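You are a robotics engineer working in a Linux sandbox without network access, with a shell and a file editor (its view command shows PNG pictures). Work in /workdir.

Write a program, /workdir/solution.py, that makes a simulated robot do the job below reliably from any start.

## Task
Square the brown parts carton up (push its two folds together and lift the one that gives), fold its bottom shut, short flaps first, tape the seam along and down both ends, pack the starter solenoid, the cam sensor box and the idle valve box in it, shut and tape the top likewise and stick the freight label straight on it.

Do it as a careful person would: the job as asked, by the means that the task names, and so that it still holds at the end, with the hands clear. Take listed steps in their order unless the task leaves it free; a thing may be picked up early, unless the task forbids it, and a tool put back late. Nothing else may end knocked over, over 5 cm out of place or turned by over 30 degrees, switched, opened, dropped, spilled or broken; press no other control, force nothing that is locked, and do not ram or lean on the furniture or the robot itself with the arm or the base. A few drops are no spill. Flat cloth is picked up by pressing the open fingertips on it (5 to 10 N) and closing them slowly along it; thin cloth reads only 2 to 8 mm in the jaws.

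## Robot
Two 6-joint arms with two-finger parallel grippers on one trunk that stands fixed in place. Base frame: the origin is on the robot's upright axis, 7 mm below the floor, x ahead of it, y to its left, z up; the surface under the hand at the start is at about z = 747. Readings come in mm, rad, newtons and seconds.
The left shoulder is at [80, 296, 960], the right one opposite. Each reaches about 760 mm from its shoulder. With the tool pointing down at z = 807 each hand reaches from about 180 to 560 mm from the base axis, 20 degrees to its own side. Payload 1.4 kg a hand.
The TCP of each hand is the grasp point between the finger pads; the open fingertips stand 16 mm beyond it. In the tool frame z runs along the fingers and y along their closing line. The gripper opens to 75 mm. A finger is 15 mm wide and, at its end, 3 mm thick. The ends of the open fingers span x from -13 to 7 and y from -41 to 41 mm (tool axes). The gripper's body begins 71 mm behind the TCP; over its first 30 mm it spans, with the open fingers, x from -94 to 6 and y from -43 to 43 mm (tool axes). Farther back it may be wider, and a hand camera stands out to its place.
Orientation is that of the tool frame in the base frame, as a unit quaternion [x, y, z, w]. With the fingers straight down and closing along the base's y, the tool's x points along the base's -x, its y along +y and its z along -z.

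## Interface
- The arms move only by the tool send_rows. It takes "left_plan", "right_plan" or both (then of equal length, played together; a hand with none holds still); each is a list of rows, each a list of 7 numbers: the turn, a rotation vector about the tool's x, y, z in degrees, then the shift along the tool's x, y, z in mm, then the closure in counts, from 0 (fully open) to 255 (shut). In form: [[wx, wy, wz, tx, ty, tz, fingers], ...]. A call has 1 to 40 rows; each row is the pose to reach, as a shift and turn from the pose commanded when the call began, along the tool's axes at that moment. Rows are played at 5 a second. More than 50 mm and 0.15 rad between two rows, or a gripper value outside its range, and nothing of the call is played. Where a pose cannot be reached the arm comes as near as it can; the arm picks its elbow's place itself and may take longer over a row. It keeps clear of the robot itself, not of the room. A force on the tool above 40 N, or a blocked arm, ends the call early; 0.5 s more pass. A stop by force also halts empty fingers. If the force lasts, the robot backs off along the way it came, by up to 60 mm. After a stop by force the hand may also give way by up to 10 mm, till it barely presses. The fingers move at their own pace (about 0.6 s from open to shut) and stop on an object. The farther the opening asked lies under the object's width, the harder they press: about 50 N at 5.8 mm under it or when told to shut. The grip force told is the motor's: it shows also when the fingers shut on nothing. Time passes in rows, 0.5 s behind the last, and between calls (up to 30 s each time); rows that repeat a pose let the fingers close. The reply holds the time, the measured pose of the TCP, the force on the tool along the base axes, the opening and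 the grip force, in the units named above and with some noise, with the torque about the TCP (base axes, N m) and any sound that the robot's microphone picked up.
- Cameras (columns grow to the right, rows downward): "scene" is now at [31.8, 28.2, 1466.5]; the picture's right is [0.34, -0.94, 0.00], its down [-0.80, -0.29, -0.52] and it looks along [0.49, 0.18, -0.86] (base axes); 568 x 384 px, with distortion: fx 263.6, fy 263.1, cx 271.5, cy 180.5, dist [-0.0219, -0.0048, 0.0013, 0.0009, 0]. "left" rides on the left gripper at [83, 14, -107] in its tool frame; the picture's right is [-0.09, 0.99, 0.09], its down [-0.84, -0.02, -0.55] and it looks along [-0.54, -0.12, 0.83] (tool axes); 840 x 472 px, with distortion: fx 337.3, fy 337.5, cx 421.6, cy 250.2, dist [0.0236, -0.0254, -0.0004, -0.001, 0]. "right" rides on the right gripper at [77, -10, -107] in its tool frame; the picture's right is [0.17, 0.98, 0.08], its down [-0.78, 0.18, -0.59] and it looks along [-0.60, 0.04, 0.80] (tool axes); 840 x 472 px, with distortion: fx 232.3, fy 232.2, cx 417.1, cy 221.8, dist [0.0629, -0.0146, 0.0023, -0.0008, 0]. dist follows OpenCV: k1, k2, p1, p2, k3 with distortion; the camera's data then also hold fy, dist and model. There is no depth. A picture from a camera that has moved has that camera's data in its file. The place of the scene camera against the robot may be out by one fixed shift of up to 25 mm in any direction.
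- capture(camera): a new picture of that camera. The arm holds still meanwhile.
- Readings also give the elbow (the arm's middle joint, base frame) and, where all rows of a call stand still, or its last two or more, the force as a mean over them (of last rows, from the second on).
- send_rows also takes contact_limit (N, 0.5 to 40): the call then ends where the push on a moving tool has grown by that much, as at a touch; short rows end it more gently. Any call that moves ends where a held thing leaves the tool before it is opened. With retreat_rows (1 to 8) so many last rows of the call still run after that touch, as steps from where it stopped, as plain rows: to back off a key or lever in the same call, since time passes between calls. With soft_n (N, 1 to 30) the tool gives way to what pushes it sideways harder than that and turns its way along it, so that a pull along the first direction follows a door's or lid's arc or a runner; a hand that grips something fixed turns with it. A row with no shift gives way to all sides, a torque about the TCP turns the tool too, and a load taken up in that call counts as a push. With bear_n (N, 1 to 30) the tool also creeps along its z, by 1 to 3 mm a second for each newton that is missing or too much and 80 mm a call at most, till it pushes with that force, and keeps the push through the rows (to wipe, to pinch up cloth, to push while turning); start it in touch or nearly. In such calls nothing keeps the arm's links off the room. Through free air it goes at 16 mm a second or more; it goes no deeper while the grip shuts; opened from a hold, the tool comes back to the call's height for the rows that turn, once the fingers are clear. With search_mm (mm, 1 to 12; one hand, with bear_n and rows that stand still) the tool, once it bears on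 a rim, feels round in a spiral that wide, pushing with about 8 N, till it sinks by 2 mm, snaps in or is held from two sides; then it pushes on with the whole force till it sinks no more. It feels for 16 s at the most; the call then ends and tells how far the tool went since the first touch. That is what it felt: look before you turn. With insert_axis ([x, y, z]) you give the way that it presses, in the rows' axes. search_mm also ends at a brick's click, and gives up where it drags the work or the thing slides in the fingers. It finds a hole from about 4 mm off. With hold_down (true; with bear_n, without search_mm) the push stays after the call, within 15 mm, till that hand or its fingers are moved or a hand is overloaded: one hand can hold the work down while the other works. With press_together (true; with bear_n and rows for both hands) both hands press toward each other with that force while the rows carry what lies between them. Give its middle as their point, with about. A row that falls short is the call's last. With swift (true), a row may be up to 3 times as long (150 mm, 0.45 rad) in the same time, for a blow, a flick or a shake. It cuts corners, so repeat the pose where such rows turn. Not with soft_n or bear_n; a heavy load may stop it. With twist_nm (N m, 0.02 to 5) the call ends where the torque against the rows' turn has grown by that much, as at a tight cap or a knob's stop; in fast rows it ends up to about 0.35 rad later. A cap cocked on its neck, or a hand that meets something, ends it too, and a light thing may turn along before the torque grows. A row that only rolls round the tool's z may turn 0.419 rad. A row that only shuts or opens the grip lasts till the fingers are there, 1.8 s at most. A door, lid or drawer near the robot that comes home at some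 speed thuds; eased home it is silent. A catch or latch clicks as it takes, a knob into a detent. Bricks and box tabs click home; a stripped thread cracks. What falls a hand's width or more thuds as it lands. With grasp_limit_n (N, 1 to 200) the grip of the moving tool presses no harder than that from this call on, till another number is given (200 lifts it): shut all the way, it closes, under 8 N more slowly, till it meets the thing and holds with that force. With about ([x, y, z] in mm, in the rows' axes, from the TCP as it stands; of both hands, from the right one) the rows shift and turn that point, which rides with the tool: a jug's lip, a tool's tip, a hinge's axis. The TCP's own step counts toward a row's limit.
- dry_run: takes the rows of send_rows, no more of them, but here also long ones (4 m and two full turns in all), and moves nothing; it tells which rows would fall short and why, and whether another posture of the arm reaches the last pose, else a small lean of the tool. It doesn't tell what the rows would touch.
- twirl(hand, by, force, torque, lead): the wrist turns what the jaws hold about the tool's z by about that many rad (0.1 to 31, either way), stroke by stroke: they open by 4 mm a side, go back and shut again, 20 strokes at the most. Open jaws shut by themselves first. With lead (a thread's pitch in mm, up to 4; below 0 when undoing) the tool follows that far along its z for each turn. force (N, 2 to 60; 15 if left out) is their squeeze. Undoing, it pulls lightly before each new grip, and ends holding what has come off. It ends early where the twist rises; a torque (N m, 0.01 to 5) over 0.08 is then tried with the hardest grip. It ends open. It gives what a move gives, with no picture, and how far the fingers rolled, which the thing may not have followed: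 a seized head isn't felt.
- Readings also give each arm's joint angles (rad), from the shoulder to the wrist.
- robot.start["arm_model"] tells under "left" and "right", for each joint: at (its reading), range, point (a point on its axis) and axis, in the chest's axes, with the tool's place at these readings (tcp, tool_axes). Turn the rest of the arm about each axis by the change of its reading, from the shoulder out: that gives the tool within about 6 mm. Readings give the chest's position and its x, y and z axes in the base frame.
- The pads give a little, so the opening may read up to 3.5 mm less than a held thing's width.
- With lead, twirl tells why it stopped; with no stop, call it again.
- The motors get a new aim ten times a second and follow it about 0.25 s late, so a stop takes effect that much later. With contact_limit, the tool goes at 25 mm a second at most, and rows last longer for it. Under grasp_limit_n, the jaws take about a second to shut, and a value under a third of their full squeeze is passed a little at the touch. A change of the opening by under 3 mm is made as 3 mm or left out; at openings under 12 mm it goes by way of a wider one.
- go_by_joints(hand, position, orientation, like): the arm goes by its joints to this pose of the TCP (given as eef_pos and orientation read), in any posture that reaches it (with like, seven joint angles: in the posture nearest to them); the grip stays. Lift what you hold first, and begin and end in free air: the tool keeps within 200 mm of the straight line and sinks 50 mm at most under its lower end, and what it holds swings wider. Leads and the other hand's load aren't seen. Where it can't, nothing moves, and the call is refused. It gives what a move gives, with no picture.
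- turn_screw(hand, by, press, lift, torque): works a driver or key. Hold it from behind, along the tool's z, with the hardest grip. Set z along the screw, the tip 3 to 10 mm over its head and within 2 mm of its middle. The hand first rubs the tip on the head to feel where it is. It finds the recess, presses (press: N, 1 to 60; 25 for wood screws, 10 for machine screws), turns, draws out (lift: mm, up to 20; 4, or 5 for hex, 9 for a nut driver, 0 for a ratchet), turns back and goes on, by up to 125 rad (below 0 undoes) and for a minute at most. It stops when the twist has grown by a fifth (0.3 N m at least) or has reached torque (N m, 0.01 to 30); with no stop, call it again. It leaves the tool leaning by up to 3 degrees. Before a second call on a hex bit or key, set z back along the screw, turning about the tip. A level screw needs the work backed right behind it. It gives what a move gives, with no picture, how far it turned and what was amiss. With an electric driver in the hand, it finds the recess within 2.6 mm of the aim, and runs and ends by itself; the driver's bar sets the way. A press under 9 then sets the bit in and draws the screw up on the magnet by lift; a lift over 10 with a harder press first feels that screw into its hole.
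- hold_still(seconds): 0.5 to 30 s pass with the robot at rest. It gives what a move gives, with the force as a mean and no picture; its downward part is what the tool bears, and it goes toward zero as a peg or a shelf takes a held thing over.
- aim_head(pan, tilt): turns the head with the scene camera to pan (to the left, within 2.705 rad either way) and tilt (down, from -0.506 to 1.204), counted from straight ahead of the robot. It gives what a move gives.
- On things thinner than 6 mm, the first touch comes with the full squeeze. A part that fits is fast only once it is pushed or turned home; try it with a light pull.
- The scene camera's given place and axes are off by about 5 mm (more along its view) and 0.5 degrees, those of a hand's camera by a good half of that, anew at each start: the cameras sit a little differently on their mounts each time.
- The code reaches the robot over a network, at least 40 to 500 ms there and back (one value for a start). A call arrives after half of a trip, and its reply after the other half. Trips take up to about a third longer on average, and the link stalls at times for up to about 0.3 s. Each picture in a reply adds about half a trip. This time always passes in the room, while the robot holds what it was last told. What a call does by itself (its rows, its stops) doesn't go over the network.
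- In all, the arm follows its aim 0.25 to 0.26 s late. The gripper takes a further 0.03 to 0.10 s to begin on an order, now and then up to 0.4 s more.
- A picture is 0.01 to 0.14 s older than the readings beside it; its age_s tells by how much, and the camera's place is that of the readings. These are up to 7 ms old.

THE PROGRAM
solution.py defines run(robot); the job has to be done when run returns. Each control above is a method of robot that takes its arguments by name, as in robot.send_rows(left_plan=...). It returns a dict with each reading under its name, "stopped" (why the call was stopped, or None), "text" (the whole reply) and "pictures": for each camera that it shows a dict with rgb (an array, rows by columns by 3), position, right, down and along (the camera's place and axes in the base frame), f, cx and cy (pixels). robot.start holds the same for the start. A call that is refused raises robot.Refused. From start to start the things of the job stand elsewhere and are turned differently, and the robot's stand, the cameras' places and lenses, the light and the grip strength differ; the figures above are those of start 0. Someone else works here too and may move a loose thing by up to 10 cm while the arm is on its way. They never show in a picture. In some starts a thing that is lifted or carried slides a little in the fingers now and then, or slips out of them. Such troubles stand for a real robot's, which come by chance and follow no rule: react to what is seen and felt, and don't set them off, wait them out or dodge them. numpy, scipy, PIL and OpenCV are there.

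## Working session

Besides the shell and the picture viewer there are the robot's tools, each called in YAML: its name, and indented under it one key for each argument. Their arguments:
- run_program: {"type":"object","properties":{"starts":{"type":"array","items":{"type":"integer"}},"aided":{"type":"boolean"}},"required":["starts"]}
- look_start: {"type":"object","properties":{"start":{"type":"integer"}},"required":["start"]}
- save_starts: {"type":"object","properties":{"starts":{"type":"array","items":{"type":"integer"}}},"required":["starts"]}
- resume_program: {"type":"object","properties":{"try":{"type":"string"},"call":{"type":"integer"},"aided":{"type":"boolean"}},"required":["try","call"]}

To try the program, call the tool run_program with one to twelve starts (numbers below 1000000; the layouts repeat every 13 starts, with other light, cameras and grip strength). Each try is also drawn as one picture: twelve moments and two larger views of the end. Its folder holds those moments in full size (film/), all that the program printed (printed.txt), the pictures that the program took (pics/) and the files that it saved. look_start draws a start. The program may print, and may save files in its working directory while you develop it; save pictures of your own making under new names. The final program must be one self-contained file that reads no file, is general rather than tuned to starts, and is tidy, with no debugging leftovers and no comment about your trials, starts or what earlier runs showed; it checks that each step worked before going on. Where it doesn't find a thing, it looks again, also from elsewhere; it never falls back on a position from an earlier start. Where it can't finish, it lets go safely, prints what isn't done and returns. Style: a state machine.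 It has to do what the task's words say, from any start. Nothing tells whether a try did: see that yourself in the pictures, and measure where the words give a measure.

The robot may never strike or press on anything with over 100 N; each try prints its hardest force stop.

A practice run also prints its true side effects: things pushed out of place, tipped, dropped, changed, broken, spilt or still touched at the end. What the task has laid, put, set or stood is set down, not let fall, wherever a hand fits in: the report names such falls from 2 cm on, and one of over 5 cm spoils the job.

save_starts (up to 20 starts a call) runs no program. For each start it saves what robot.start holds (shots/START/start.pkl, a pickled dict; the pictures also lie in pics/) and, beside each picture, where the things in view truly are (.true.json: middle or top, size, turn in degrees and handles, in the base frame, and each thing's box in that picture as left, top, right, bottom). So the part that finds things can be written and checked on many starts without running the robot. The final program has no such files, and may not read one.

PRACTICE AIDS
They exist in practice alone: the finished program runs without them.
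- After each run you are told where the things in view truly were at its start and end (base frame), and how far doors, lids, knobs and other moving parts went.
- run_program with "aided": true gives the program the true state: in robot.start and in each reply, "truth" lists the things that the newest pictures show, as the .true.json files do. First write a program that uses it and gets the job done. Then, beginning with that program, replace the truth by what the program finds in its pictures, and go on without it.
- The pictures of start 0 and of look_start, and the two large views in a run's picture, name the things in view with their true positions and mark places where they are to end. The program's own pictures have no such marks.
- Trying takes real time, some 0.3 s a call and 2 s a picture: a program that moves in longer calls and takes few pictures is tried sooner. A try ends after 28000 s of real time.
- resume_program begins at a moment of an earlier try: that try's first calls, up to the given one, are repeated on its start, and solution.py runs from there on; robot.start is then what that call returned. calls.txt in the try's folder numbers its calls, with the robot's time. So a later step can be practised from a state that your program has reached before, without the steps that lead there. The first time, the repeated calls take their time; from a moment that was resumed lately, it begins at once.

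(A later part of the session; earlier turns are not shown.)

```bash
cd /workdir; cat src/plan.py src/fold.py
```

```text
OTHER = {"left": "right", "right": "left"}
ASIDE = (rot(UP, np.arange(0, 360, 2))[:, None] @ rot(Y, (0, 15, 30, 50)) @ X).reshape(-1, 3).T


def fixtures(table):
    """The bench, the robot's own shelf and mast, and the room on the left in which the rack stands, as boxes."""
    return {"bench": [(pose([600, 0, table - 100]), (1200, 2400, 200))],
            "robot": [(pose([-50, 0, 800]), (400, 824, 204)), (pose([-20, 0, 1200]), (140, 140, 700))],
            "rack": [(pose([0, 760, 1000]), (960, 400, 2000)), (pose([0, 660, 1000]), (270, 400, 2000))]}


def tool_balls(arm, width=None):
    return np.vstack([hand_balls(75 * (1 - arm.grip / 255) if width is None else width), arm.held])


def clearance(rig, hand, q, skip=(), width=None):
    """How far the arm, at each of the postures q, stays from the room and from the other arm."""
    arm, other = rig.arms[hand], rig.arms[OTHER[hand]]
    balls = arm_balls(arm, q, tool_balls(arm, width))
    gap = box_gap(balls, [box for name, boxes in rig.room.items() if name not in skip for box in boxes])
    if "arm" in skip:
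        return gap
    return np.minimum(gap, ball_gap(balls, arm_balls(other, rig.joints(other.hand), tool_balls(other))))


def leeway(rig, hand, ways, skip=(), width=None):
    """For each way (a series of tool poses) the least room to spare: mm of clearance, or 0.01 rad in a joint."""
    q, margin = rig.arms[hand].joints(ways)
    spare = 100 * margin.min(-1)
    good = np.flatnonzero(spare > 0)
    for part in np.array_split(good, 1 + len(good) * q.shape[1] // 1500):
        if len(part):
            spare[part] = np.minimum(spare[part], clearance(rig, hand, q[part], skip, width).min(-1))
    return spare


def handiest(rig, ways, width, room, complaint, liking=0.0, hands=HANDS, skip=("carton", "arm")):
    """The hand and the way that leave most room, no way counting for more than its own `room`."""
    spare = np.array([np.minimum(leeway(rig, hand, ways, skip, width), room) for hand in hands])
    if spare.max() <= 0:
        raise Failed(complaint)
    hand, way = np.unravel_index(np.argmax(np.where(spare > 0, spare + liking, -1e9)), spare.shape)
    return hands[hand], ways[way]


def swept(rig, hand, ways, width):
    """The balls of an arm along each of these ways."""
    return arm_balls(rig.arms[hand], rig.arms[hand].joints(ways)[0], hand_balls(width))


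def route(rig, hand, goal, skip, width):
    """Postures that lead the arm to `goal` clear of the room: straight if it can, else by one or two detours."""
    start, chance = rig.joints(hand), np.random.default_rng(0)
    ends = clearance(rig, hand, np.array([start, goal]), skip, width)

    def clear(q, berth):
        wanted = np.minimum(ends[0] - 3 + berth * np.abs(q - start).max(1), ends[1] - 3 + berth * np.abs(q - goal).max(1))
        return clearance(rig, hand, q, skip, width) >= np.minimum(wanted, berth)

    def free(a, b, berth):
        q = np.linspace(a, b, 8 + int(25 * np.abs(b - a).max()))
        return clear(q[3::5], berth).all() and clear(q, berth).all()

    def length(*way):
        return np.linalg.norm(np.diff([start, *way, goal], axis=0), axis=1).sum()

    for berth, count in ((22, 150), (20, 500), (14, 500), (8, 800)):
        if free(start, goal, berth):
            return [goal]
        stops = start + chance.choice([0, 0.3, 0.5, 0.7, 1, 0, 1], (count, 1)) * (goal - start)
        stops += chance.uniform(0.1, 0.8, (count, 1)) * (0.6 * chance.normal(size=(count, 6)) - vec(0, 1, 0, 0, 0, 0))
        stops = np.clip(stops, JOINT_LO + 0.15, JOINT_HI - 0.15)
        firsts, lasts = [], []
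        for q in sorted(stops[clear(stops, berth)], key=length):
            first, last = free(start, q, berth), free(q, goal, berth)
            if first and last:
                return [q, goal]
            firsts, lasts = firsts + [q] * int(first), lasts + [q] * int(last)
        pairs = [(a, b) for a in firsts for b in lasts]
        for a, b in sorted((pairs[k] for k in chance.permutation(len(pairs))[:600]), key=lambda pair: length(*pair)):
            if free(a, b, berth):
                return [a, b, goal]
    raise Failed(f"the {hand} arm finds no clear way")


def travel(rig, hand, goal, grip=None, skip=(), rest=1):
    """Takes a hand through free air to a tool pose or a posture."""
    arm = rig.arms[hand]
    if goal.ndim == 2:
        goal, margin = arm.joints(goal)
        if margin < -0.03:
            raise Failed(f"a pose is out of the {hand} hand's reach")
    grip = arm.grip if grip is None else grip
    way = route(rig, hand, goal, skip, 75 * (1 - grip / 255))
    rig.swing(rest=rest, grips={hand: grip}, **{hand: way})


def park(rig, *hands):
    for hand in hands or HANDS:
        if np.abs(rig.joints(hand) - PARK[hand]).max() > 0.1:
            travel(rig, hand, PARK[hand])
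        if rig.arms[hand].adrift:
            rig.anchor(hand)


def footing(rig, boxes, skip=("carton",)):
    """How far these boxes, as one body, stay beside or above everything on the bench."""
    own = (corners(boxes) @ ASIDE).max(0)
    return min(((corners([box]) @ ASIDE).min(0) - own).max()
               for name, others in rig.room.items() if name not in ("bench", *skip) for box in others)


def roomiest(choices, rooms, enough):
    """The first choice for which all that rooms(choice) yields is enough, or else the best; and its room."""
    best = (-np.inf, None)
    for choice in choices:
        least = np.inf
        for room in rooms(choice):
            least = min(least, room)
            if least <= best[0]:
                break
        else:
            best = (least, choice)
        if best[0] >= enough:
            break
    return best[1], best[0]


def places_round(middle, *offsets):
    """All sums of a middle (x, y, yaw) and its three lists of offsets, the nearest first."""
    steps = np.stack(np.meshgrid(*offsets), -1).reshape(-1, 3)
    return middle + steps[np.argsort(np.linalg.norm(steps * [1, 1, 2.5], axis=1), kind="stable")]


def attitudes(direction, spread, step=12.0, rolls=20):
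    """Tool attitudes, at every roll, whose fingers point within `spread` degrees of a direction."""
    R = frame(direction, np.cross(direction, [0.31, 0.17, 0.9]) + 1e-3 * Y)
    leans = [rot(rot(UP, a) @ X, lean) for lean in np.arange(0, spread + 1e-6, step)
             for a in np.linspace(0, 360, max(1, round(360 * sind(lean) / step)), endpoint=False)]
    return (R @ np.array(leans)[:, None] @ rot(UP, np.arange(0, 360, rolls))).reshape(-1, 3, 3)


def back_off(rig, hand):
    """Draws a hand out of wherever it is, by the first way that the arm can go."""
    T, homeward = rig.tool(hand), unit((fk(hand, PARK[hand]) - rig.tool(hand))[:3, 3])
    for first in (-45 * T[:3, 2], 30 * UP, 30 * homeward):
        for then in (50 * UP, 25 * UP + 25 * homeward, 0 * UP):
            way = np.array([T, pose(first) @ T, pose(first + then) @ T])
            if rig.margin(hand, way).min() > -0.02 and first[2] > -5:
                return rig.move(speed=80, **{hand: list(way)})
TIP, RIDGE, BACK = vec(-1, 0, 16), vec(-53, 0, -27), pose(-45 * UP)
BOTTOM, TOP = 1, -1
SHORT_SIDES, LONG_SIDES = (0, 2), (1, 3)
# The angle between the walls, the push on the folds and how far the right fingers reach down past theirs.
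SQUARING = ((2, 4, 9), (6, 6, 10), (6, 24, 10), (10, 22, 10.5), (15, 18, 11), (22, 13, 12), (30, 9, 13.5), (45, 6, 16), (60, 5, 19),
            (75, 3, 27), (90, 3, 26), (100, 4, 24), (110, 4, 22))


def behind_tips():
    balls = hand_balls(0.0)
    return balls[balls[:, 2] < -5]


def front_of(carton):
    """The x, y and yaw of the wall on which the carton lies."""
    return vec(*wall(carton.K, 3, carton.square)[:2, 3], heading(carton.K[:3, 0]))


def opened(rig, front, square):
    return Carton(lying(rig.table, *front, square), square)


def fold_push(rig, front, hand, angle, force=0.0, depth=20.0):
    """The axes of a hand's fingertips, and their push: the left stops one fold, the right lifts the one that gives."""
    F = pose([*front[:2], rig.table], rot(UP, front[2])) @ pose(-LENGTH / 2 * X)
    u, v = F[:3, 0], F[:3, 1]
    stop, fold = apply(F, [-3, 0, 3]), apply(F, [LENGTH + WIDTH * cosd(angle) + 1, 0, WIDTH * sind(angle) + 3])
    across, depth = unit(fold - stop), min(depth, fold[2] - rig.table + 0.7)
    if hand == "left":
        return pose(stop, frame(rot(v, -np.clip(angle - 70, 33, 42)) @ -UP, -u)), 0.85 * force * (across @ u) * u - 4 * UP, stop
    R = frame(rot(v, -np.clip(0.35 * (angle - 30), 0, 25)) @ -UP, -u)
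    return tip_at(fold, R, (0, 3 + 0.2 * depth, -depth)), -force * across, fold


def squaring_hold(rig, front, hand):
    """The tool's pose in its fingertips' axes, leaning along the fold as the arm needs it, and the room that leaves."""
    choices = [(aside, lean, roll) for aside in (0, -20, 20) for lean in range(-42, 43, 7) for roll in (0, 180)]
    tools = np.array([tip_at(aside * X, rot(Y, lean) @ rot(UP, roll), TIP) for aside, lean, roll in choices])
    frames = np.array([fold_push(rig, front, hand, angle)[0] for angle in (2, 2, 2, 60, 100, 140, 110)])
    frames[[0, 1, -1], :3, 3] += np.outer([70, 0, 25], UP) - np.outer([9, 9, 30], SIDE[hand] * rot(UP, front[2]) @ X)
    ways = frames[None] @ tools[:, None]
    above = (moved(ways[:, 2], behind_tips()) @ vec(0, 0, 1, -1)).min(1) - frames[2, 2, 3]
    spare = np.minimum(leeway(rig, hand, ways, ("carton", "bench", "arm"), 0), np.minimum(4 * above, 22))
    best = np.argmax(spare - [0.15 * abs(aside) + 0.12 * abs(lean) for aside, lean, _ in choices])
    return tools[best], spare[best]


def squaring_rooms(rig, carton):
    """A function that yields the rooms for squaring up the flat carton somewhere else and standing it on end from there."""
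    G, room = flap_pinches(Carton(np.eye(4), 86), BOTTOM)
    goals, start, clear = standing_places(rig), carton.K, min(footing(rig, carton.boxes()), 8)
    ends = {h: np.minimum(3 * room, np.max([pinch_room(rig, h, K, G) for K in goals], 0)) for h in HANDS}

    def rooms(there):
        front = front_of(there)
        yield min(footing(rig, opened(rig, front, angle).boxes()) for angle in (2, 120, 140)) + 5
        yield footing(rig, carton.boxes(blend(start, there.K, 0.5))) - clear + 14
        yield min(on_bench(rig, *apply(there.K, reach * X)[:2]) - least for reach, least in ((-195, 20), (0, 55), (195, -30)))
        for hand in HANDS:
            yield squaring_hold(rig, front, hand)[1]
        yield max(np.minimum(end[end > 8], pinch_room(rig, h, lying(rig.table, *front, 86), G[end > 8])).max(initial=-50)
                  for h, end in ends.items()) - 4

    return rooms


def square_up(rig, carton):
    """Pushes the carton's two folds together, and on past square so that it stays open."""
    front, start = front_of(carton), max(carton.square - 15, 2)
    u, holds = rot(UP, front[2]) @ X, {h: squaring_hold(rig, front, h)[0] for h in HANDS}

    def keys(hand, stages):
        return [pushing(T @ holds[hand], *push) for T, *push in (fold_push(rig, front, hand, *stage) for stage in stages)]

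    first = {h: pose(-9 * SIDE[h] * u) @ keys(h, [(start, 0)])[0][0] for h in HANDS}
    front[:2] -= 9 * u[:2]
    travel(rig, "left", pose(70 * UP) @ first["left"], SHUT, rest=0)
    reach_for_carton(rig, "right", pose(70 * UP) @ first["right"], SHUT)
    rig.move(rest=0, **{h: pose(14 * UP) @ T for h, T in first.items()})
    rig.move(speed=35, left=[first["left"], pushing(first["left"], -3 * UP)], right=first["right"])
    rig.move(speed=80, **{h: keys(h, [stage for stage in SQUARING if stage[0] >= start]) for h in HANDS})
    carton.become(rig, opened(rig, front, SQUARING[-1][0]))
    rig.move(rest=0, left=pose(25 * (UP - u)) @ rig.aim("left"))
    park(rig, "left")
    rig.move(speed=65, rest=15, right=keys("right", ((125, 4), (140, 4))))
    rig.move(speed=80, right=keys("right", [(angle, 0) for angle in range(140, 60, -15)]))
    carton.become(rig, opened(rig, front, 86))


def drag_plan(rig, carton, goal):
    """The room, and each hand's way, for sliding the flat or shut carton by its top, the fingertips clear of a tape."""
    top = corners(carton.boxes())[:, 2].max() - 3
    ends = [pose([*K[:2, 3], top], rot(UP, heading(K[:3, 0]))) for K in (carton.K, goal)]
    level = np.array([pose(lift * UP) @ blend(*ends, s) for s, lift in ((0, 35), (0, 0), (0.5, 0), (1, 0), (1, 35))])
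    spots = patch(0, 0, 0, 320, 160, 80) if carton.square < 45 else patch(0, 0, 0, 190, 126, 95)
    R = attitudes(-UP, 45, 15, 30)
    tools = tip_at(spots[:, None], R, TIP).reshape(-1, 4, 4)
    ways, firsts, spots = level[None] @ tools[:, None], len(R) * np.arange(len(spots)), np.repeat(spots, len(R), 0)
    upright = np.minimum(4 * (moved(tools, behind_tips()) @ vec(0, 0, 1, -1)).min(1) + 6, -55 * tools[:, 2, 2] - 30)
    spare = {hand: np.minimum(leeway(rig, hand, ways, ("carton", "arm", "bench"), 0), upright) for hand in HANDS}
    a, b = ((np.argsort(-spare[hand].reshape(-1, len(R)), 1)[:, :5] + firsts[:, None]).ravel() for hand in HANDS)
    right = swept(rig, "right", ways[b, 1:4], 0)
    gap = np.array([ball_gap(left, right).min(1) for left in swept(rig, "left", ways[a, 1:4], 0)])
    span = np.linalg.norm(spots[a, None] - spots[b], axis=2) - 0.3 * np.linalg.norm(spots[a, None] + spots[b], axis=2)
    room = np.minimum(np.minimum(spare["left"][a, None], spare["right"][b]), np.minimum(gap - 20, span / 8 - 6))
    i, j = np.unravel_index(room.argmax(), room.shape)
    return room.max(), {"left": ways[a[i]], "right": ways[b[j]]}


def drag(rig, carton, goal, down=5.0):
    """Slides the flat or shut carton over the bench, as far toward the goal as the hands reach."""
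    for share in (1, 0.6, 0.3):
        K = blend(carton.K, goal, share)
        room, ways = drag_plan(rig, carton, K)
        if room > 3:
            break
    else:
        raise Failed("the carton's top is out of reach")
    keys = {}
    for hand, (_, *way, _) in ways.items():
        run = apply(way[-1], TIP) - apply(way[0], TIP)
        force = 0.36 * down * run / max(np.linalg.norm(run), 8) - down * UP
        keys[hand] = [way[0], pushing(way[0], -down * UP)] + [pushing(T, force, apply(T, TIP)) for T in way]
    travel(rig, "left", ways["left"][0], SHUT, rest=0)
    reach_for_carton(rig, "right", ways["right"][0], SHUT)
    rig.move(speed=80, rest=2, **keys)
    rig.move(speed=80, **{hand: list(way[-2:]) for hand, way in ways.items()})
    carton.become(rig, carton.at(K))


def flap_pinches(carton, end, sides=range(4)):
    """Tool poses, in the carton's axes, that pinch a flap by its free edge, and the room that each leaves."""
    G = np.array([hinge(np.eye(4), side, end, carton.square) @ turn(Y, -carton.flaps(end)[side])
                  @ pose([0, s * ((WIDTH, LENGTH)[side % 2] / 2 - 34), FLAP - 14], rot(X, lean) @ frame(-UP, face * X))
                  for side in sides for s in np.linspace(-1, 1, 7) for lean in range(-60, 61, 10) for face in (1, -1)])
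    room = box_gap(moved(np.stack([G, G @ BACK], 1), hand_balls(40)), carton.boxes(np.eye(4))).min(1)
    return G[room > 3], room[room > 3]


def pinch_room(rig, hand, K, G):
    return leeway(rig, hand, np.stack([K @ G @ BACK, K @ G, pose(45 * UP) @ K @ G], 1), ("carton", "arm"), 40)


def pinch(rig, hand, T):
    reach_for_carton(rig, hand, T @ BACK, closure(40))
    rig.move(speed=80, **{hand: T})
    rig.grip(**{hand: SHUT})
    if not 1.2 < rig.opening(hand) < 9:
        raise Failed("the fingers missed a flap")


def unpinch(rig, hand, width):
    if rig.arms[hand].load.any():
        rig.move(**{hand: rig.aim(hand)})
    rig.grip(**{hand: closure(width)})
    rig.move(**{hand: rig.aim(hand) @ BACK})


def standing_places(rig):
    """Poses of the carton standing bottom up, clear of the things."""
    def at(x, y, yaw):
        return pose([x, y, rig.table + HEIGHT / 2 + FLAP], rot(UP, yaw))

    def rooms(place):
        return footing(rig, carton_boxes(at(*place))) - 15, on_bench(rig, *place[:2]) - 110

    return [at(*roomiest(places_round(vec(440, -110, yaw), (0, 15, 30), (0, -20, -40), 0), rooms, 15)[0])
            for yaw in (90, 105, 120, 135)]


def carry(rig, carton, *goals):
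    """Pinches a bottom flap that is not yet folded and sets the carton down at the handiest of the goals."""
    G, room = flap_pinches(carton, BOTTOM, np.flatnonzero(carton.bottom < 15))
    best = (0,)
    for hand in HANDS:
        first = np.minimum(pinch_room(rig, hand, carton.K, G), 3 * room)
        for goal in goals:
            both = np.minimum(first, pinch_room(rig, hand, goal, G))
            best = max(best, (both.max(), hand, goal, G[np.argmax(both)]), key=lambda b: b[0])
    if not best[0]:
        raise Failed("no flap of the carton is within reach")
    _, hand, goal, G = best
    arm, up = rig.arms[hand], pose((25 if carton.K[2, 2] > 0.5 else 45) * UP)
    pinch(rig, hand, carton.K @ G)
    arm.take(outline_balls(carton.boxes(inv(G)), 5.0), seat=carton.K @ G)
    rig.move(**{hand: up @ carton.K @ G})
    travel(rig, hand, up @ goal @ G, skip=("carton",))
    rig.move(speed=60, rest=2, **{hand: goal @ G})
    arm.take()
    carton.become(rig, carton.at(goal))
    unpinch(rig, hand, 40)


def without_flap(carton, end, side):
    angles = [None if s == side else a for s, a in enumerate(carton.flaps(end))]
    return carton_boxes(carton.K, *((angles, carton.top) if end == BOTTOM else (carton.bottom, angles)))


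def rest_angle(fold):
    """The angle to which a flap springs back."""
    return 0.6 * fold - 6


def crease_ways(carton, end, side, angles):
    """Tool poses that pinch a flap, twist the carton square and fold the flap through those angles; their room."""
    half = (WIDTH / 2 - 44, LENGTH / 2 - 19)[side % 2]
    places = np.array([pose([0, s, FLAP - 12], rot(X, lean) @ frame(-UP, face * X)) for face in (1, -1)
                       for s in np.linspace(-half, half, 7) for lean in range(-90, 91, 10)])
    start = carton.flaps(end)[side]
    stages = [(carton.square, start)] + [(89, max(angle, start)) for angle in angles]
    ways = np.array([hinge(carton.K, side, end, w) @ turn(Y, -a) for w, a in stages])[None] @ places[:, None]
    own = box_gap(moved(ways[:, 1:], hand_balls(14)), without_flap(carton, end, side)).min(1)
    return ways, np.minimum(own, box_gap(moved(ways[:, 0], hand_balls(40)), carton.boxes()))


def bend_plan(rig, carton, end, side):
    """The room, the hand, the angle and the way for breaking a flap's crease."""
    best = (-np.inf,)
    for fold in ((54, 46), (78, 70, 62))[side % 2]:
        ways, own = crease_ways(carton, end, side, np.linspace(0, fold, 4))
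        for hand in HANDS:
            spare = np.minimum(leeway(rig, hand, ways, ("carton", "arm"), 14), 3 * own)
            spare = np.minimum(spare, 100 * rig.margin(hand, ways[:, [0, 3]] @ BACK).min(1) + 8)
            best = max(best, (spare.max(), hand, fold, ways[np.argmax(spare)]), key=lambda b: b[0])
        if best[0] > 12:
            break
    return best


def bend(rig, carton, end, side):
    """Pinches a flap, twists the carton square by it, and breaks its crease."""
    room, hand, fold, way = bend_plan(rig, carton, end, side)
    if room <= 0:
        raise Failed("a flap is out of reach")
    pinch(rig, hand, way[0])
    press = (2.8, 5.0)[side % 2]
    rig.move(speed=90, rest=2, **{hand: [pushing(T, -share * press * UP, carton.K[:3, 3])
                                         for T, share in zip(way[1:], (0.35, 0.75, 0.95, 1))]})
    if apart(rig.tool(hand), way[-1]) > 45:
        rig.move(speed=90, **{hand: list(way[:0:-1])})
        unpinch(rig, hand, 40)
        raise Failed("something keeps a flap from folding")
    rig.move(speed=120, **{hand: [way[3], blend(way[2], way[3], 0.6)]})
    carton.square = max(carton.square, 88.0)
    carton.become(rig, carton.folded(end, side, rest_angle(fold)))
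    unpinch(rig, hand, 20)


def steady(rig, carton, hand, other_balls):
    """Holds the empty carton down by an unfolded bottom flap, clear of the other arm's balls. False if there is no room."""
    G, room = flap_pinches(carton, BOTTOM, np.flatnonzero(carton.bottom < 15))
    room = np.minimum(pinch_room(rig, hand, carton.K, G), np.minimum(3 * room, 25))
    G, room = carton.K @ G[room > 0], room[room > 0]
    room = np.minimum(room, [ball_gap(balls, other_balls) - 20 for balls in swept(rig, hand, G, 40)])
    if room.max(initial=0) < 3:
        return False
    T = G[np.argmax(room - 0.03 * np.linalg.norm((G - carton.K)[:, :2, 3], axis=1))]
    pinch(rig, hand, T)
    rig.move(speed=80, rest=0, **{hand: pushing(T, -6 * UP)})
    return True


def tuck(rig, carton, side, reach=48.0):
    """Pushes a bent short bottom flap down with one open finger; the jaws then over-fold it, so that it stays."""
    H, start = hinge(carton.K, side, BOTTOM, carton.square), carton.bottom[side]
    angles = np.r_[start - 22, np.linspace(start, 135, 7)]
    tips = np.array([apply(turn(Y, -a), [3, 0, reach]) for a in angles])
    tips = np.vstack([tips[0] + 45 * UP, tips])
    R = np.array([rot(X, lean) @ frame(-UP, face * X) for lean in range(-30, 31, 6) for face in (1, -1)])
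    tools = np.concatenate([tip_at(s * Y + 39 * X, R, TIP) for s in range(-50, 51, 10)])
    ways = H @ pose(tips)[None] @ tools[:, None]
    own = box_gap(moved(ways, hand_balls(75)), without_flap(carton, BOTTOM, side)).min(1)
    hand, way = handiest(rig, ways, 75, 3 * own, "a short flap is out of reach")
    steadied = steady(rig, carton, OTHER[hand], swept(rig, hand, way[::2], 75).reshape(-1, 4))
    reach_for_carton(rig, hand, way[0], OPEN)
    rig.move(speed=70, rest=2, **{hand: [pushing(T, -np.interp(a - start, (0, 30), (0, 5)) * UP, apply(H, tip))
                                         for T, a, tip in zip(way[1:], angles, tips[1:])]})
    for width in (55, 38, 24):
        depth = math.sqrt(reach ** 2 - min(width - 7, 34) ** 2)
        T = pose(H[:3, :3] @ (vec(3 - width / 2, 0, -depth) - tips[-1] - 39 * X)) @ way[-1]
        with suppress(Slipped):
            rig.move(speed=60, rest=2, grips={hand: closure(width)}, **{hand: pushing(T, -3 * UP)})
    resisted = (rig.tool(hand) - T)[2, 3] > -2.5
    rig.grip(rows=2, **{hand: closure(62)})
    rig.move(speed=70, grips={hand: OPEN}, **{hand: [way[-1], way[-3], pose(70 * UP) @ way[-3]]})
    if resisted:
        carton.become(rig, carton.folded(BOTTOM, side, rest_angle(157)))
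    park(rig, hand)
    if steadied:
        unpinch(rig, OTHER[hand], 40)
    if not resisted:
        raise Failed("a short flap has not gone in")


def ridge_tools(yaws, point=RIDGE, pitch=47):
    """Tool poses that lay the sloped edge of the shut fingers about level along these headings, a point of it at the origin."""
    return np.array([tip_at(np.zeros(3), rot(UP, yaw) @ rot(X, lean) @ rot(Y, pitch) @ frame(-UP, Y), point)
                     for yaw in yaws for lean in range(-30, 31, 10)])


def press_shut(rig, carton, end, side):
    """Lays the fingers' edge on the edge of a bent long flap and presses it shut, which leaves it half shut."""
    H, start = hinge(carton.K, side, end), carton.flaps(end)[side]
    angles = np.linspace(start, 90, 5)
    edges = np.array([apply(turn(Y, -a), [2, 0, FLAP]) for a in angles])
    edges = np.vstack([edges[0] + 30 * UP, edges, edges[1] + 45 * UP])
    tools = np.concatenate([pose(along * Y) @ ridge_tools([yaw], vec(-5, 0, 16) - vec(16, 0, 17) / cosd(yaw), 34)
                            for along in range(-60, 61, 20) for yaw in range(-48, 49, 12)])
    hand, (above, *way, away) = handiest(rig, H @ pose(edges)[None] @ tools[:, None], 0.0, 22, "a long flap is out of reach",
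                                         -0.05 * np.abs(tools[:, 1, 3]) - 12 * np.abs(tools[:, 1, 2]))
    reach_for_carton(rig, hand, above, SHUT)
    rig.move(speed=70, rest=2, **{hand: [pushing(T, -press * UP, apply(H, edge)) for T, edge, press in zip(way, edges[1:], (1, 4, 6.5, 8, 9))]})
    shut = (rig.tool(hand) - way[-1])[2, 3] < 22
    rig.move(speed=90, **{hand: [way[-1], way[2], away]})
    if not shut:
        raise Failed("a long flap does not shut")
    carton.become(rig, carton.folded(end, side, rest_angle(89)))


def push_down(rig, carton, end, side, fold=114, reach=56, press=4):
    """Pushes a bent short flap down on to the parts with the shut fingertips."""
    H, start = hinge(carton.K, side, end), carton.flaps(end)[side]
    angles, direction = np.r_[start - 24, np.linspace(start, fold, 6)], unit(-UP - 0.3 * H[:3, 0])
    tips = pose([apply(H @ turn(Y, -a), [2, 0, reach]) for a in angles])
    ways = tips[None] @ tip_at(np.zeros(3), attitudes(direction, 40, 10, 20), TIP)[:, None]
    own = np.min([box_gap(moved(ways[:, k], behind_tips()), carton.folded(end, side, max(a, start)).boxes())
                  for k, a in enumerate(angles)], 0)
    ways = np.concatenate([pose(40 * UP) @ ways[:, :1], ways, pose(60 * UP) @ ways[:, 2:3]], 1)
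    hand, (above, *way, away) = handiest(rig, ways, 0.0, np.minimum(3 * own + 6, 25), "a flap is out of reach",
                                         5 * ways[:, 0, :3, 2] @ direction)
    reach_for_carton(rig, hand, above, SHUT)
    rig.move(speed=70, rest=2, **{hand: [pushing(T, -np.interp(a - start, (0, 30), (0, press)) * UP)
                                         for T, a in zip(way, angles)]})
    rig.move(speed=90, **{hand: [way[-1], way[-3], away]})
    carton.become(rig, carton.folded(end, side, rest_angle(fold)))
```

```bash
cd /workdir; cat src/top.py src/label.py src/job.py
```

```text
def sliding(K, goal, weight):
    """The force and the moment that it takes to slide a carton of that weight from K toward the goal."""
    twist = np.r_[(goal - K)[:2, 3], 75 * math.radians(wrap(heading(goal[:3, 0]) - heading(K[:3, 0])))]
    twist *= 0.25 * weight / max(np.linalg.norm(twist), 8)
    return vec(*twist[:2], 0), 0.075 * twist[2] * UP


def tow(rig, carton, goal):
    """Slides the carton by the long flaps that stand highest, as far toward the goal as one grip allows."""
    end, weight = (BOTTOM, 3.0) if carton.K[2, 2] > 0 else (TOP, 10.0)
    angles = carton.flaps(end)
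    G, room = flap_pinches(carton, end, [side for side in LONG_SIDES if angles[side] < angles[1::2].min() + 15])
    best = (0,)
    for share in (1, 0.7, 0.45, 0.25):
        Ks = np.array([blend(carton.K, goal, s) for s in np.linspace(0, share, 5)])
        ways = np.concatenate([(Ks[0] @ G @ BACK)[:, None], Ks[None] @ G[:, None], (Ks[-1] @ G @ BACK)[:, None]], 1)
        for hand in HANDS:
            spare = np.minimum(np.minimum(leeway(rig, hand, ways, ("carton", "arm"), 40), 3 * room), 25)
            spare *= share * (1 - np.abs(G[:, 0, 3]) / 250)
            best = max(best, (spare.max(), hand, G[np.argmax(spare)], Ks), key=lambda b: b[0])
    if not best[0]:
        raise Failed("no long flap of the carton is within reach")
    _, hand, G, Ks = best
    pinch(rig, hand, carton.K @ G)
    force, moment = sliding(carton.K, Ks[-1], weight)
    keys = [pushing(K @ G, force, K[:3, 3]) for K in Ks]
    rig.move(speed=80, rest=2, **{hand: [(T, load + np.r_[0, 0, 0, moment]) for T, load in keys]})
    rig.move(speed=80, **{hand: rig.tool(hand)})
    carton.become(rig, carton.at(Ks[-1]))
    unpinch(rig, hand, 40)


def latch_plan(rig, carton, side, holder):
    """How one hand lays its fingers' ridge on both short top flaps while the other folds a long flap over them."""
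    H, folder = hinge(carton.K, side, TOP), OTHER[holder]
    holds = np.concatenate([H @ pose([-across, 0, -12]) @ ridge_tools([way + yaw for way in (90, -90) for yaw in range(-24, 25, 12)])
                            for across in (92, 104, 116)])
    holds = np.stack([pose(lift * UP) @ holds for lift in (90, 45, 0)], 1)
    flaps = carton_boxes(carton.K, (None,) * 4, [None if s in SHORT_SIDES else 35 * (s == side) for s in range(4)])
    held = np.minimum(leeway(rig, holder, holds, ("carton", "arm"), 0), 3 * box_gap(swept(rig, holder, holds, 0), flaps).min(1) + 6)
    ways, own = crease_ways(Carton(carton.K, 90, carton.bottom, (100, 0, 100, 0)), TOP, side, (0, 18, 35, 50, 64))
    folded = np.minimum(leeway(rig, folder, ways, ("carton", "arm"), 14), 3 * own)
    a, b = np.argsort(-held)[:15], np.argsort(-folded)[:40]
    holding, folding = swept(rig, holder, holds[a], 0).reshape(len(a), 1, -1, 4), swept(rig, folder, ways[b, 3], 3)
    room = np.minimum(np.minimum(held[a, None], folded[b]), ball_gap(holding, folding[None]) - 15)
    i, j = np.unravel_index(room.argmax(), room.shape)
    return room.max(), side, holder, holds[a[i]], ways[b[j]]


def best_latch(rig, carton):
    return max((latch_plan(rig, carton, side, holder) for side in LONG_SIDES if carton.top[side] < 15 for holder in HANDS),
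               key=lambda plan: plan[0])


def latching_rooms(rig, carton):
    yield footing(rig, carton.boxes())
    yield on_bench(rig, *carton.K[:2, 3]) - 60
    for side in SHORT_SIDES:
        if carton.top[side] < 15:
            yield bend_plan(rig, carton, TOP, side)[0]
    yield best_latch(rig, carton)[0]


def latch(rig, carton):
    """Catches both short top flaps under a long one."""
    room, side, holder, holds, way = best_latch(rig, carton)
    if room <= 0:
        raise Failed("the hands have no room to hold the top flaps")
    folder = OTHER[holder]
    pinch(rig, folder, way[0])
    travel(rig, holder, holds[0], SHUT, rest=0)
    rig.move(speed=70, rest=2, **{holder: [holds[1], pushing(holds[2], -4 * UP, apply(holds[2], RIDGE))]})
    keys = [pushing(T, -press * UP, carton.K[:3, 3]) for T, press in zip(way[1:], (0, 1, 2, 3, 3))]
    rig.move(speed=80, rest=2, **{folder: keys[:3]})
    carton.top[::2] = 86
    rig.move(speed=90, **{holder: list(holds[::-1])})
    park(rig, holder)
    rig.move(speed=80, rest=2, **{folder: keys[3:]})
    rig.move(speed=120, **{folder: [way[4], way[3]]})
    carton.become(rig, carton.folded(TOP, side, rest_angle(64)))
    unpinch(rig, folder, 20)
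LABEL_PITCHES, LABEL_ASIDE = (10, 20, 30, 40, 50), 31


def label_end(L, pitch):
    """The axes of the free third of a label at L when that is bent up."""
    return L @ pose(-LABEL[0] / 6 * X) @ turn(Y, pitch)


def label_rooms(rig, hand, L, G, widths):
    """For each pinch G of the label at L, the pitch that leaves most room, and that room."""
    arm, near, rooms = rig.arms[hand], rig.room["feeder"] + rig.room["carton"], []
    for pitch, width in zip(LABEL_PITCHES, widths):
        E = label_end(L, pitch)
        ways = np.stack([E @ pose(-35 * X) @ G, E @ G, pose(90 * UP) @ E @ G], 1)
        close = np.minimum(4 * box_gap(moved(E @ G, hand_balls(width)), near),
                           1.5 * box_gap(arm_balls(arm, arm.joints(E @ G)[0], BODY_BALLS), near))
        spare = np.minimum(leeway(rig, hand, ways, ("arm", "feeder", "carton"), width), close)
        rooms.append(np.minimum(spare, 20) - 0.12 * abs(pitch - 22))
    return np.array(LABEL_PITCHES)[np.argmax(rooms, 0)], np.max(rooms, 0)


def label_plan(rig, carton, L):
    """The room, the hand, its pinch, the label's place on the carton and the pitches to take and to lay it with."""
    G = np.array([tip_at(vec(-22, -22 * sind(yaw), 0), rot(UP, yaw) @ frame(X, face * UP), TIP)
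                  for yaw in range(-90, 91, 10) for face in (1, -1)])
    plans = []
    for hand in HANDS:
        take, first = label_rooms(rig, hand, L, G, np.minimum(24 + 76 * sind(LABEL_PITCHES), 75))
        for place in (seam(carton) @ pose(side * LABEL_ASIDE * Y) @ turn(UP, way) for side in (1, -1) for way in (0, 180)):
            lay, second = label_rooms(rig, hand, place, G, [4] * len(LABEL_PITCHES))
            k = np.argmax(np.minimum(first, second) + 0.1 * (first + second))
            plans.append((min(first[k], second[k]), hand, G[k], place, take[k], lay[k]))
    return max(plans, key=lambda plan: plan[0])


def lay_label(rig, carton, feeder):
    """Peels the label off its feeder by its free end and lays it on the carton, along the seam. Gives its place."""
    room, hand, G, place, take, lay = label_plan(rig, carton, feeder.P)
    if room <= -3:
        raise Failed("the label is out of reach")
    arm, ahead = rig.arms[hand], place[:3, 0]
    travel(rig, hand, label_end(feeder.P, take) @ pose(-35 * X) @ G, closure(24 + 76 * sind(take)))
    feeder.confirm(rig, "scene")
    T = label_end(feeder.P, take) @ G
    rig.move(speed=50, rest=2, **{hand: T})
    rig.grip(**{hand: SHUT})
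    rig.move(speed=60, **{hand: pose(90 * UP) @ T})
    T = label_end(place, lay) @ G
    arm.take(moved(inv(G), outline_balls([(turn(Y, 18) @ pose(38 * X), (76, 76, 4))])))
    travel(rig, hand, pose(90 * UP) @ T)
    arm.take()
    if feeder.presence(*feeder.map_in(rig, rig.look())) > 0.6 * feeder.plainness:
        raise Failed("the label has stayed on the feeder")
    rig.move(speed=45, rest=2, **{hand: [pose(60 * UP + 24 * ahead) @ T, pose(30 * UP + 8 * ahead) @ T, T]})
    rig.grip(**{hand: closure(14)})
    rig.move(speed=40, **{hand: [pose(-30 * ahead) @ T, pose(40 * UP - 45 * ahead) @ T]})
    return place


def rub_label(rig, place):
    """Presses the label on all over with the shut fingertips."""
    points, R = apply(place, [[x, y, 0] for x in (38, 0, -38) for y in (-22, 0, 22)]), attitudes(-UP, 60, 12, 20)
    ways = pose(points)[None] @ tip_at(np.zeros(3), R, TIP)[:, None]
    room = 4 * (moved(ways[:, 0], behind_tips()) @ vec(0, 0, 1, -1) - place[2, 3]).min(1) + 12
    hand, way = handiest(rig, ways, 0.0, np.minimum(room, 22), "the label cannot be reached", -10 * R[:, 2, 2])
    up = pose(20 * UP)
    travel(rig, hand, up @ way[0], SHUT, rest=0)
    rig.move(speed=90, **{hand: [key for T in way for key in (up @ T, T, *[pushing(T, -10 * UP)] * 3, T, up @ T)]})
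class Job:
    """The state machine. A state does one step, checks it, and is entered again after a trouble."""
    STEPS = {"calibrate": "finding the arms' and the cameras' errors",
             "find_things": "finding the things",
             "make_room": "making room round the carton",
             "square": "squaring the carton up",
             "stand": "standing the carton bottom up",
             "fold_bottom_short": "folding the short bottom flaps",
             "fold_bottom_long": "folding the long bottom flaps",
             "tape_bottom": "taping the bottom",
             "turn_over": "turning the carton over",
             "pack": "packing the parts",
             "fold_top_short": "folding the short top flaps",
             "fold_top_long": "folding the long top flaps",
             "tape_top": "taping the top",
             "stick_label": "sticking the label on",
             "put_gun_back": "putting the tape gun back"}
    TRIES = 5

    def __init__(self, robot):
        self.rig, self.troubles = Rig(robot), (Failed, robot.Refused)
        self.state, self.tries = "calibrate", 0
        self.gun, self.feeder, self.parts, self.packed = Gun(), Feeder(), new_parts(), []
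        self.carton = self.before = self.gun_home = self.label = None
        self.bottom_brightness = -np.inf

    def look(self, *others):
        return relook(self.rig, self.carton, *others)

    def work(self, action, *args):
        """Does something to the carton, and makes sure by a look that it has taken."""
        self.before = self.carton.at(self.carton.K)
        action(self.rig, self.carton, *args)
        if self.look(self.before):
            raise Failed("the carton looks as it did before")

    def settle(self, move, rooms, poses, enough=12):
        """Moves the carton, in as many goes as it takes, to one of the poses at which rooms(carton) are wide."""
        for go in range(6):
            room = min(rooms(self.carton))
            if room > enough:
                return
            goal, best = roomiest(poses, lambda K: rooms(self.carton.at(K)), 16)
            if room > max(min(best - 2, enough) - 2 * go, 0):
                return
            move(self.rig, self.carton, goal)
            self.look()
        raise Failed("the carton does not come to where the hands can work on it")

    def poses_round(self, middle, *offsets):
        return [self.carton.placed(*place) for place in places_round(vec(*middle), *offsets)]

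    def find(self, thing):
        if not seek_all_over(self.rig, thing):
            raise Failed(f"the {thing.name} is nowhere to be seen")

    def calibrate(self):
        self.rig.swing(**PARK)
        self.rig.robot.aim_head(pan=-0.1, tilt=1.05)
        calibrate(self.rig)
        self.rig.room = fixtures(self.rig.table)
        return "find_things"

    def find_things(self):
        rig = self.rig
        sight = survey(rig)
        seek(rig, Leaflet(), *sight)
        if not seek(rig, self.gun, *sight):
            self.find(self.gun)
        self.carton, self.gun_home = find_flat_carton(rig, *sight), self.gun.P
        for thing in (self.feeder, *self.parts[::-1]):
            if not seek(rig, thing, *sight):
                self.find(thing)
        return "make_room"

    def make_room(self):
        rig, gun = self.rig, self.gun
        stand = gun_stand(rig, gun)
        for _ in range(3):
            if apart(gun.P, stand) > 30:
                move_gun(rig, gun, stand)
        park(rig)
        for part in self.parts:
            if box_gap(moved(part.P, part.balls()), self.carton.boxes()) < 30:
                restage(rig, part, part.grasp(0, 0))
        self.look()
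        return "square"

    def look_at_walls(self):
        self.look(*[opened(self.rig, front_of(self.carton), angle) for angle in (2, 25, 45, 65, 86)])

    def square(self):
        rig, carton = self.rig, self.carton
        if self.tries:
            self.look_at_walls()
        if carton.square < 10:
            shifts = places_round(np.zeros(3), range(-100, 101, 20), range(-140, 101, 20), range(-40, 41, 8))
            self.settle(drag, squaring_rooms(rig, carton), [carton.shifted(*shift) for shift in shifts])
        if carton.square < 70:
            square_up(rig, carton)
            self.look_at_walls()
        if carton.square < 70:
            raise Failed("the carton has not stayed open")
        return "stand"

    def stand(self):
        if self.carton.K[2, 2] < 0.5:
            self.work(carry, *standing_places(self.rig))
        return "fold_bottom_short"

    def fold_bottom_short(self):
        for side in SHORT_SIDES:
            if self.carton.bottom[side] < 15:
                self.work(bend, BOTTOM, side)
            if self.carton.bottom[side] < 70:
                self.work(tuck, side)
        return "fold_bottom_long"

    def ready_for_tape(self, end, move, enough=12):
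        poses = self.poses_round((480, -105, 144), range(-60, 61, 20), range(-60, 61, 20), range(-8, 9, 4))
        self.settle(move, lambda there: taping_rooms(self.rig, there, end), poses, enough)

    def fold_long(self, end, move):
        for side in LONG_SIDES:
            if self.carton.flaps(end)[side] < 15:
                self.ready_for_tape(end, move)
                self.work(bend, end, side)
        for side in LONG_SIDES:
            press_shut(self.rig, self.carton, end, side)
            self.look()

    def fold_bottom_long(self):
        self.fold_long(BOTTOM, carry)
        return "tape_bottom"

    def tape(self, end):
        rig, gun, carton = self.rig, self.gun, self.carton
        if self.tries:
            self.find(gun)
        for _ in range(3):
            if taping_grasp_room(rig, gun.P) < 6:
                move_gun(rig, gun, gun_stand(rig, gun))
        self.ready_for_tape(end, tow if carton.flaps(end).min() < 60 else drag, 3)
        self.before = carton.at(carton.K)
        tape(rig, carton, gun, end)
        self.look()
        if seam_gapes(rig, carton):
            carton.flaps(end)[1::2] = rest_angle(89)
            raise Failed("the tape does not hold the flaps shut")

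    def tape_bottom(self):
        self.tape(BOTTOM)
        return "turn_over"

    def stands_open(self):
        """The carton's outline is the same both ways up, but its inside is much darker than its taped bottom."""
        rig, carton = self.rig, self.carton
        if abs(carton.K[2, 2]) < 0.5:
            return False
        brightness = upper_brightness(rig, carton)
        self.bottom_brightness = max(self.bottom_brightness, brightness)
        if (brightness < self.bottom_brightness - 0.5) != (carton.K[2, 2] < 0):
            carton.become(rig, carton.at(carton.K @ pose(-FLAP * UP) @ turn(Y, 180)))
        return carton.K[2, 2] < 0

    def turn_over(self):
        rig, carton = self.rig, self.carton
        if self.stands_open():
            return "pack"
        if carton.K[2, 2] > 0.5:
            poses = self.poses_round((395, -75, -5), range(-40, 21, 20), range(-80, 41, 20), (-10, 0, 10))
            self.settle(drag, lambda there: rolling_rooms(rig, there, self.parts), poses)
        Ks, ways, room = roll_choices(rig, carton)
        if room <= 0:
            raise Failed("the hands have no room to turn the carton over")
        self.before = carton.at(Ks[len(Ks) // 2 * (carton.K[2, 2] > 0.5)])
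        roll_over(rig, carton, Ks, ways)
        self.look(self.before)
        if not self.stands_open():
            raise Failed("the carton has slipped from the fingers")
        return "pack"

    def pack(self):
        rig = self.rig
        if len(self.packed) == len(self.parts):
            return "fold_top_short"
        part = self.parts[len(self.packed)]
        if self.tries and not part.seen_close:
            self.find(part)
        poses = self.poses_round((395, -75, -5), range(-40, 21, 20), range(-60, 41, 20), (-10, 0, 10))
        self.settle(tow, lambda there: packing_rooms(rig, there, self.parts[len(self.packed):]), poses, 5)

        def plan(takes):
            return way_in(rig, self.carton, part, self.packed, takes)

        G, way, room = plan(lambda G: pick_room(rig, part, part.P, G)[0])
        if pick_room(rig, part, part.P, G[None])[0][0] < 12 or room < 4:
            wanted, _, best = plan(lambda G: np.full(len(G), 99))
            if pick_room(rig, part, part.P, wanted[None])[0][0] < 12:
                restage(rig, part, wanted)
                G, way, room = plan(lambda G: pick_room(rig, part, part.P, G)[0])
        if room < -6:
            raise Failed(f"the {part.name} has no way into the carton")
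        put_in(rig, self.carton, part, G, way)
        self.packed.append(part)
        self.look()
        return "pack"

    def fold_top_short(self):
        rig, carton = self.rig, self.carton
        if carton.top[1::2].max() < 15:
            poses = self.poses_round((445, -105, -75), range(-40, 41, 20), range(-60, 41, 20), (-10, 0, 5))
            self.settle(tow, lambda there: latching_rooms(rig, there), poses)
            for side in SHORT_SIDES:
                if carton.top[side] < 15:
                    self.work(bend, TOP, side)
                if carton.top[side] < 45:
                    self.work(push_down, TOP, side)
            self.work(latch)
        return "fold_top_long"

    def fold_top_long(self):
        self.fold_long(TOP, tow)
        return "tape_top"

    def tape_top(self):
        self.tape(TOP)
        return "stick_label"

    def stick_label(self):
        if self.label is None:
            if self.tries:
                self.find(self.feeder)
            self.label = lay_label(self.rig, self.carton, self.feeder)
        self.look()
        rub_label(self.rig, self.label)
        self.look()
        return "put_gun_back"

    def put_gun_back(self):
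        rig, gun = self.rig, self.gun
        for _ in range(3):
            if apart(gun.P, self.gun_home) > 30:
                move_gun(rig, gun, self.gun_home)
        park(rig)
        self.find(gun)
        if np.linalg.norm((gun.P - self.gun_home)[:3, 3]) > 30 or apart(gun.P, self.gun_home) > 90:
            raise Failed("the tape gun does not lie as it did")
        return "done"

    def withdraw(self):
        """Sets down what the hands hold, lets go, and parks the arms."""
        rig = self.rig
        for hand, arm in rig.arms.items():
            if arm.seat is not None and rig.opening(hand) > 1.2:
                seat = arm.seat
                if apart(rig.tool(hand), seat) > 70:
                    travel(rig, hand, pose(45 * UP) @ seat, skip=("carton",) * (arm.weight == 0))
                rig.move(speed=60, rest=2, **{hand: seat})
            arm.take()
            if np.abs(rig.joints(hand) - PARK[hand]).max() > 0.1:
                rig.grip(options={"grasp_limit_n": 200}, **{hand: closure(rig.opening(hand) + 20)})
                back_off(rig, hand)
            for thing in rig.things.values():
                if thing.name not in rig.room and hand == thing.hand:
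                    thing.lay(rig, thing.P)
            park(rig, hand)

    def step(self):
        """Runs the present state once. False when it has failed too often."""
        try:
            if self.tries and self.carton is not None:
                self.withdraw()
                self.look(*[self.before] * (self.before is not None))
            self.state, self.tries, self.before = getattr(self, self.state)(), 0, None
        except self.troubles as trouble:
            print(f"Trouble in {self.STEPS[self.state]}: {trouble}.")
            self.tries += 1
        return self.tries < self.TRIES

    def run(self):
        while self.state != "done":
            if not self.step():
                return self.give_up()
        print("The carton is packed, taped and labelled.")

    def give_up(self):
        try:
            self.withdraw()
        except self.troubles as trouble:
            print(f"The hands could not be drawn clear: {trouble}.")
        print("Not done: " + ", ".join(list(self.STEPS.values())[list(self.STEPS).index(self.state):]) + ".")


def run(robot):
    Job(robot).run()
```

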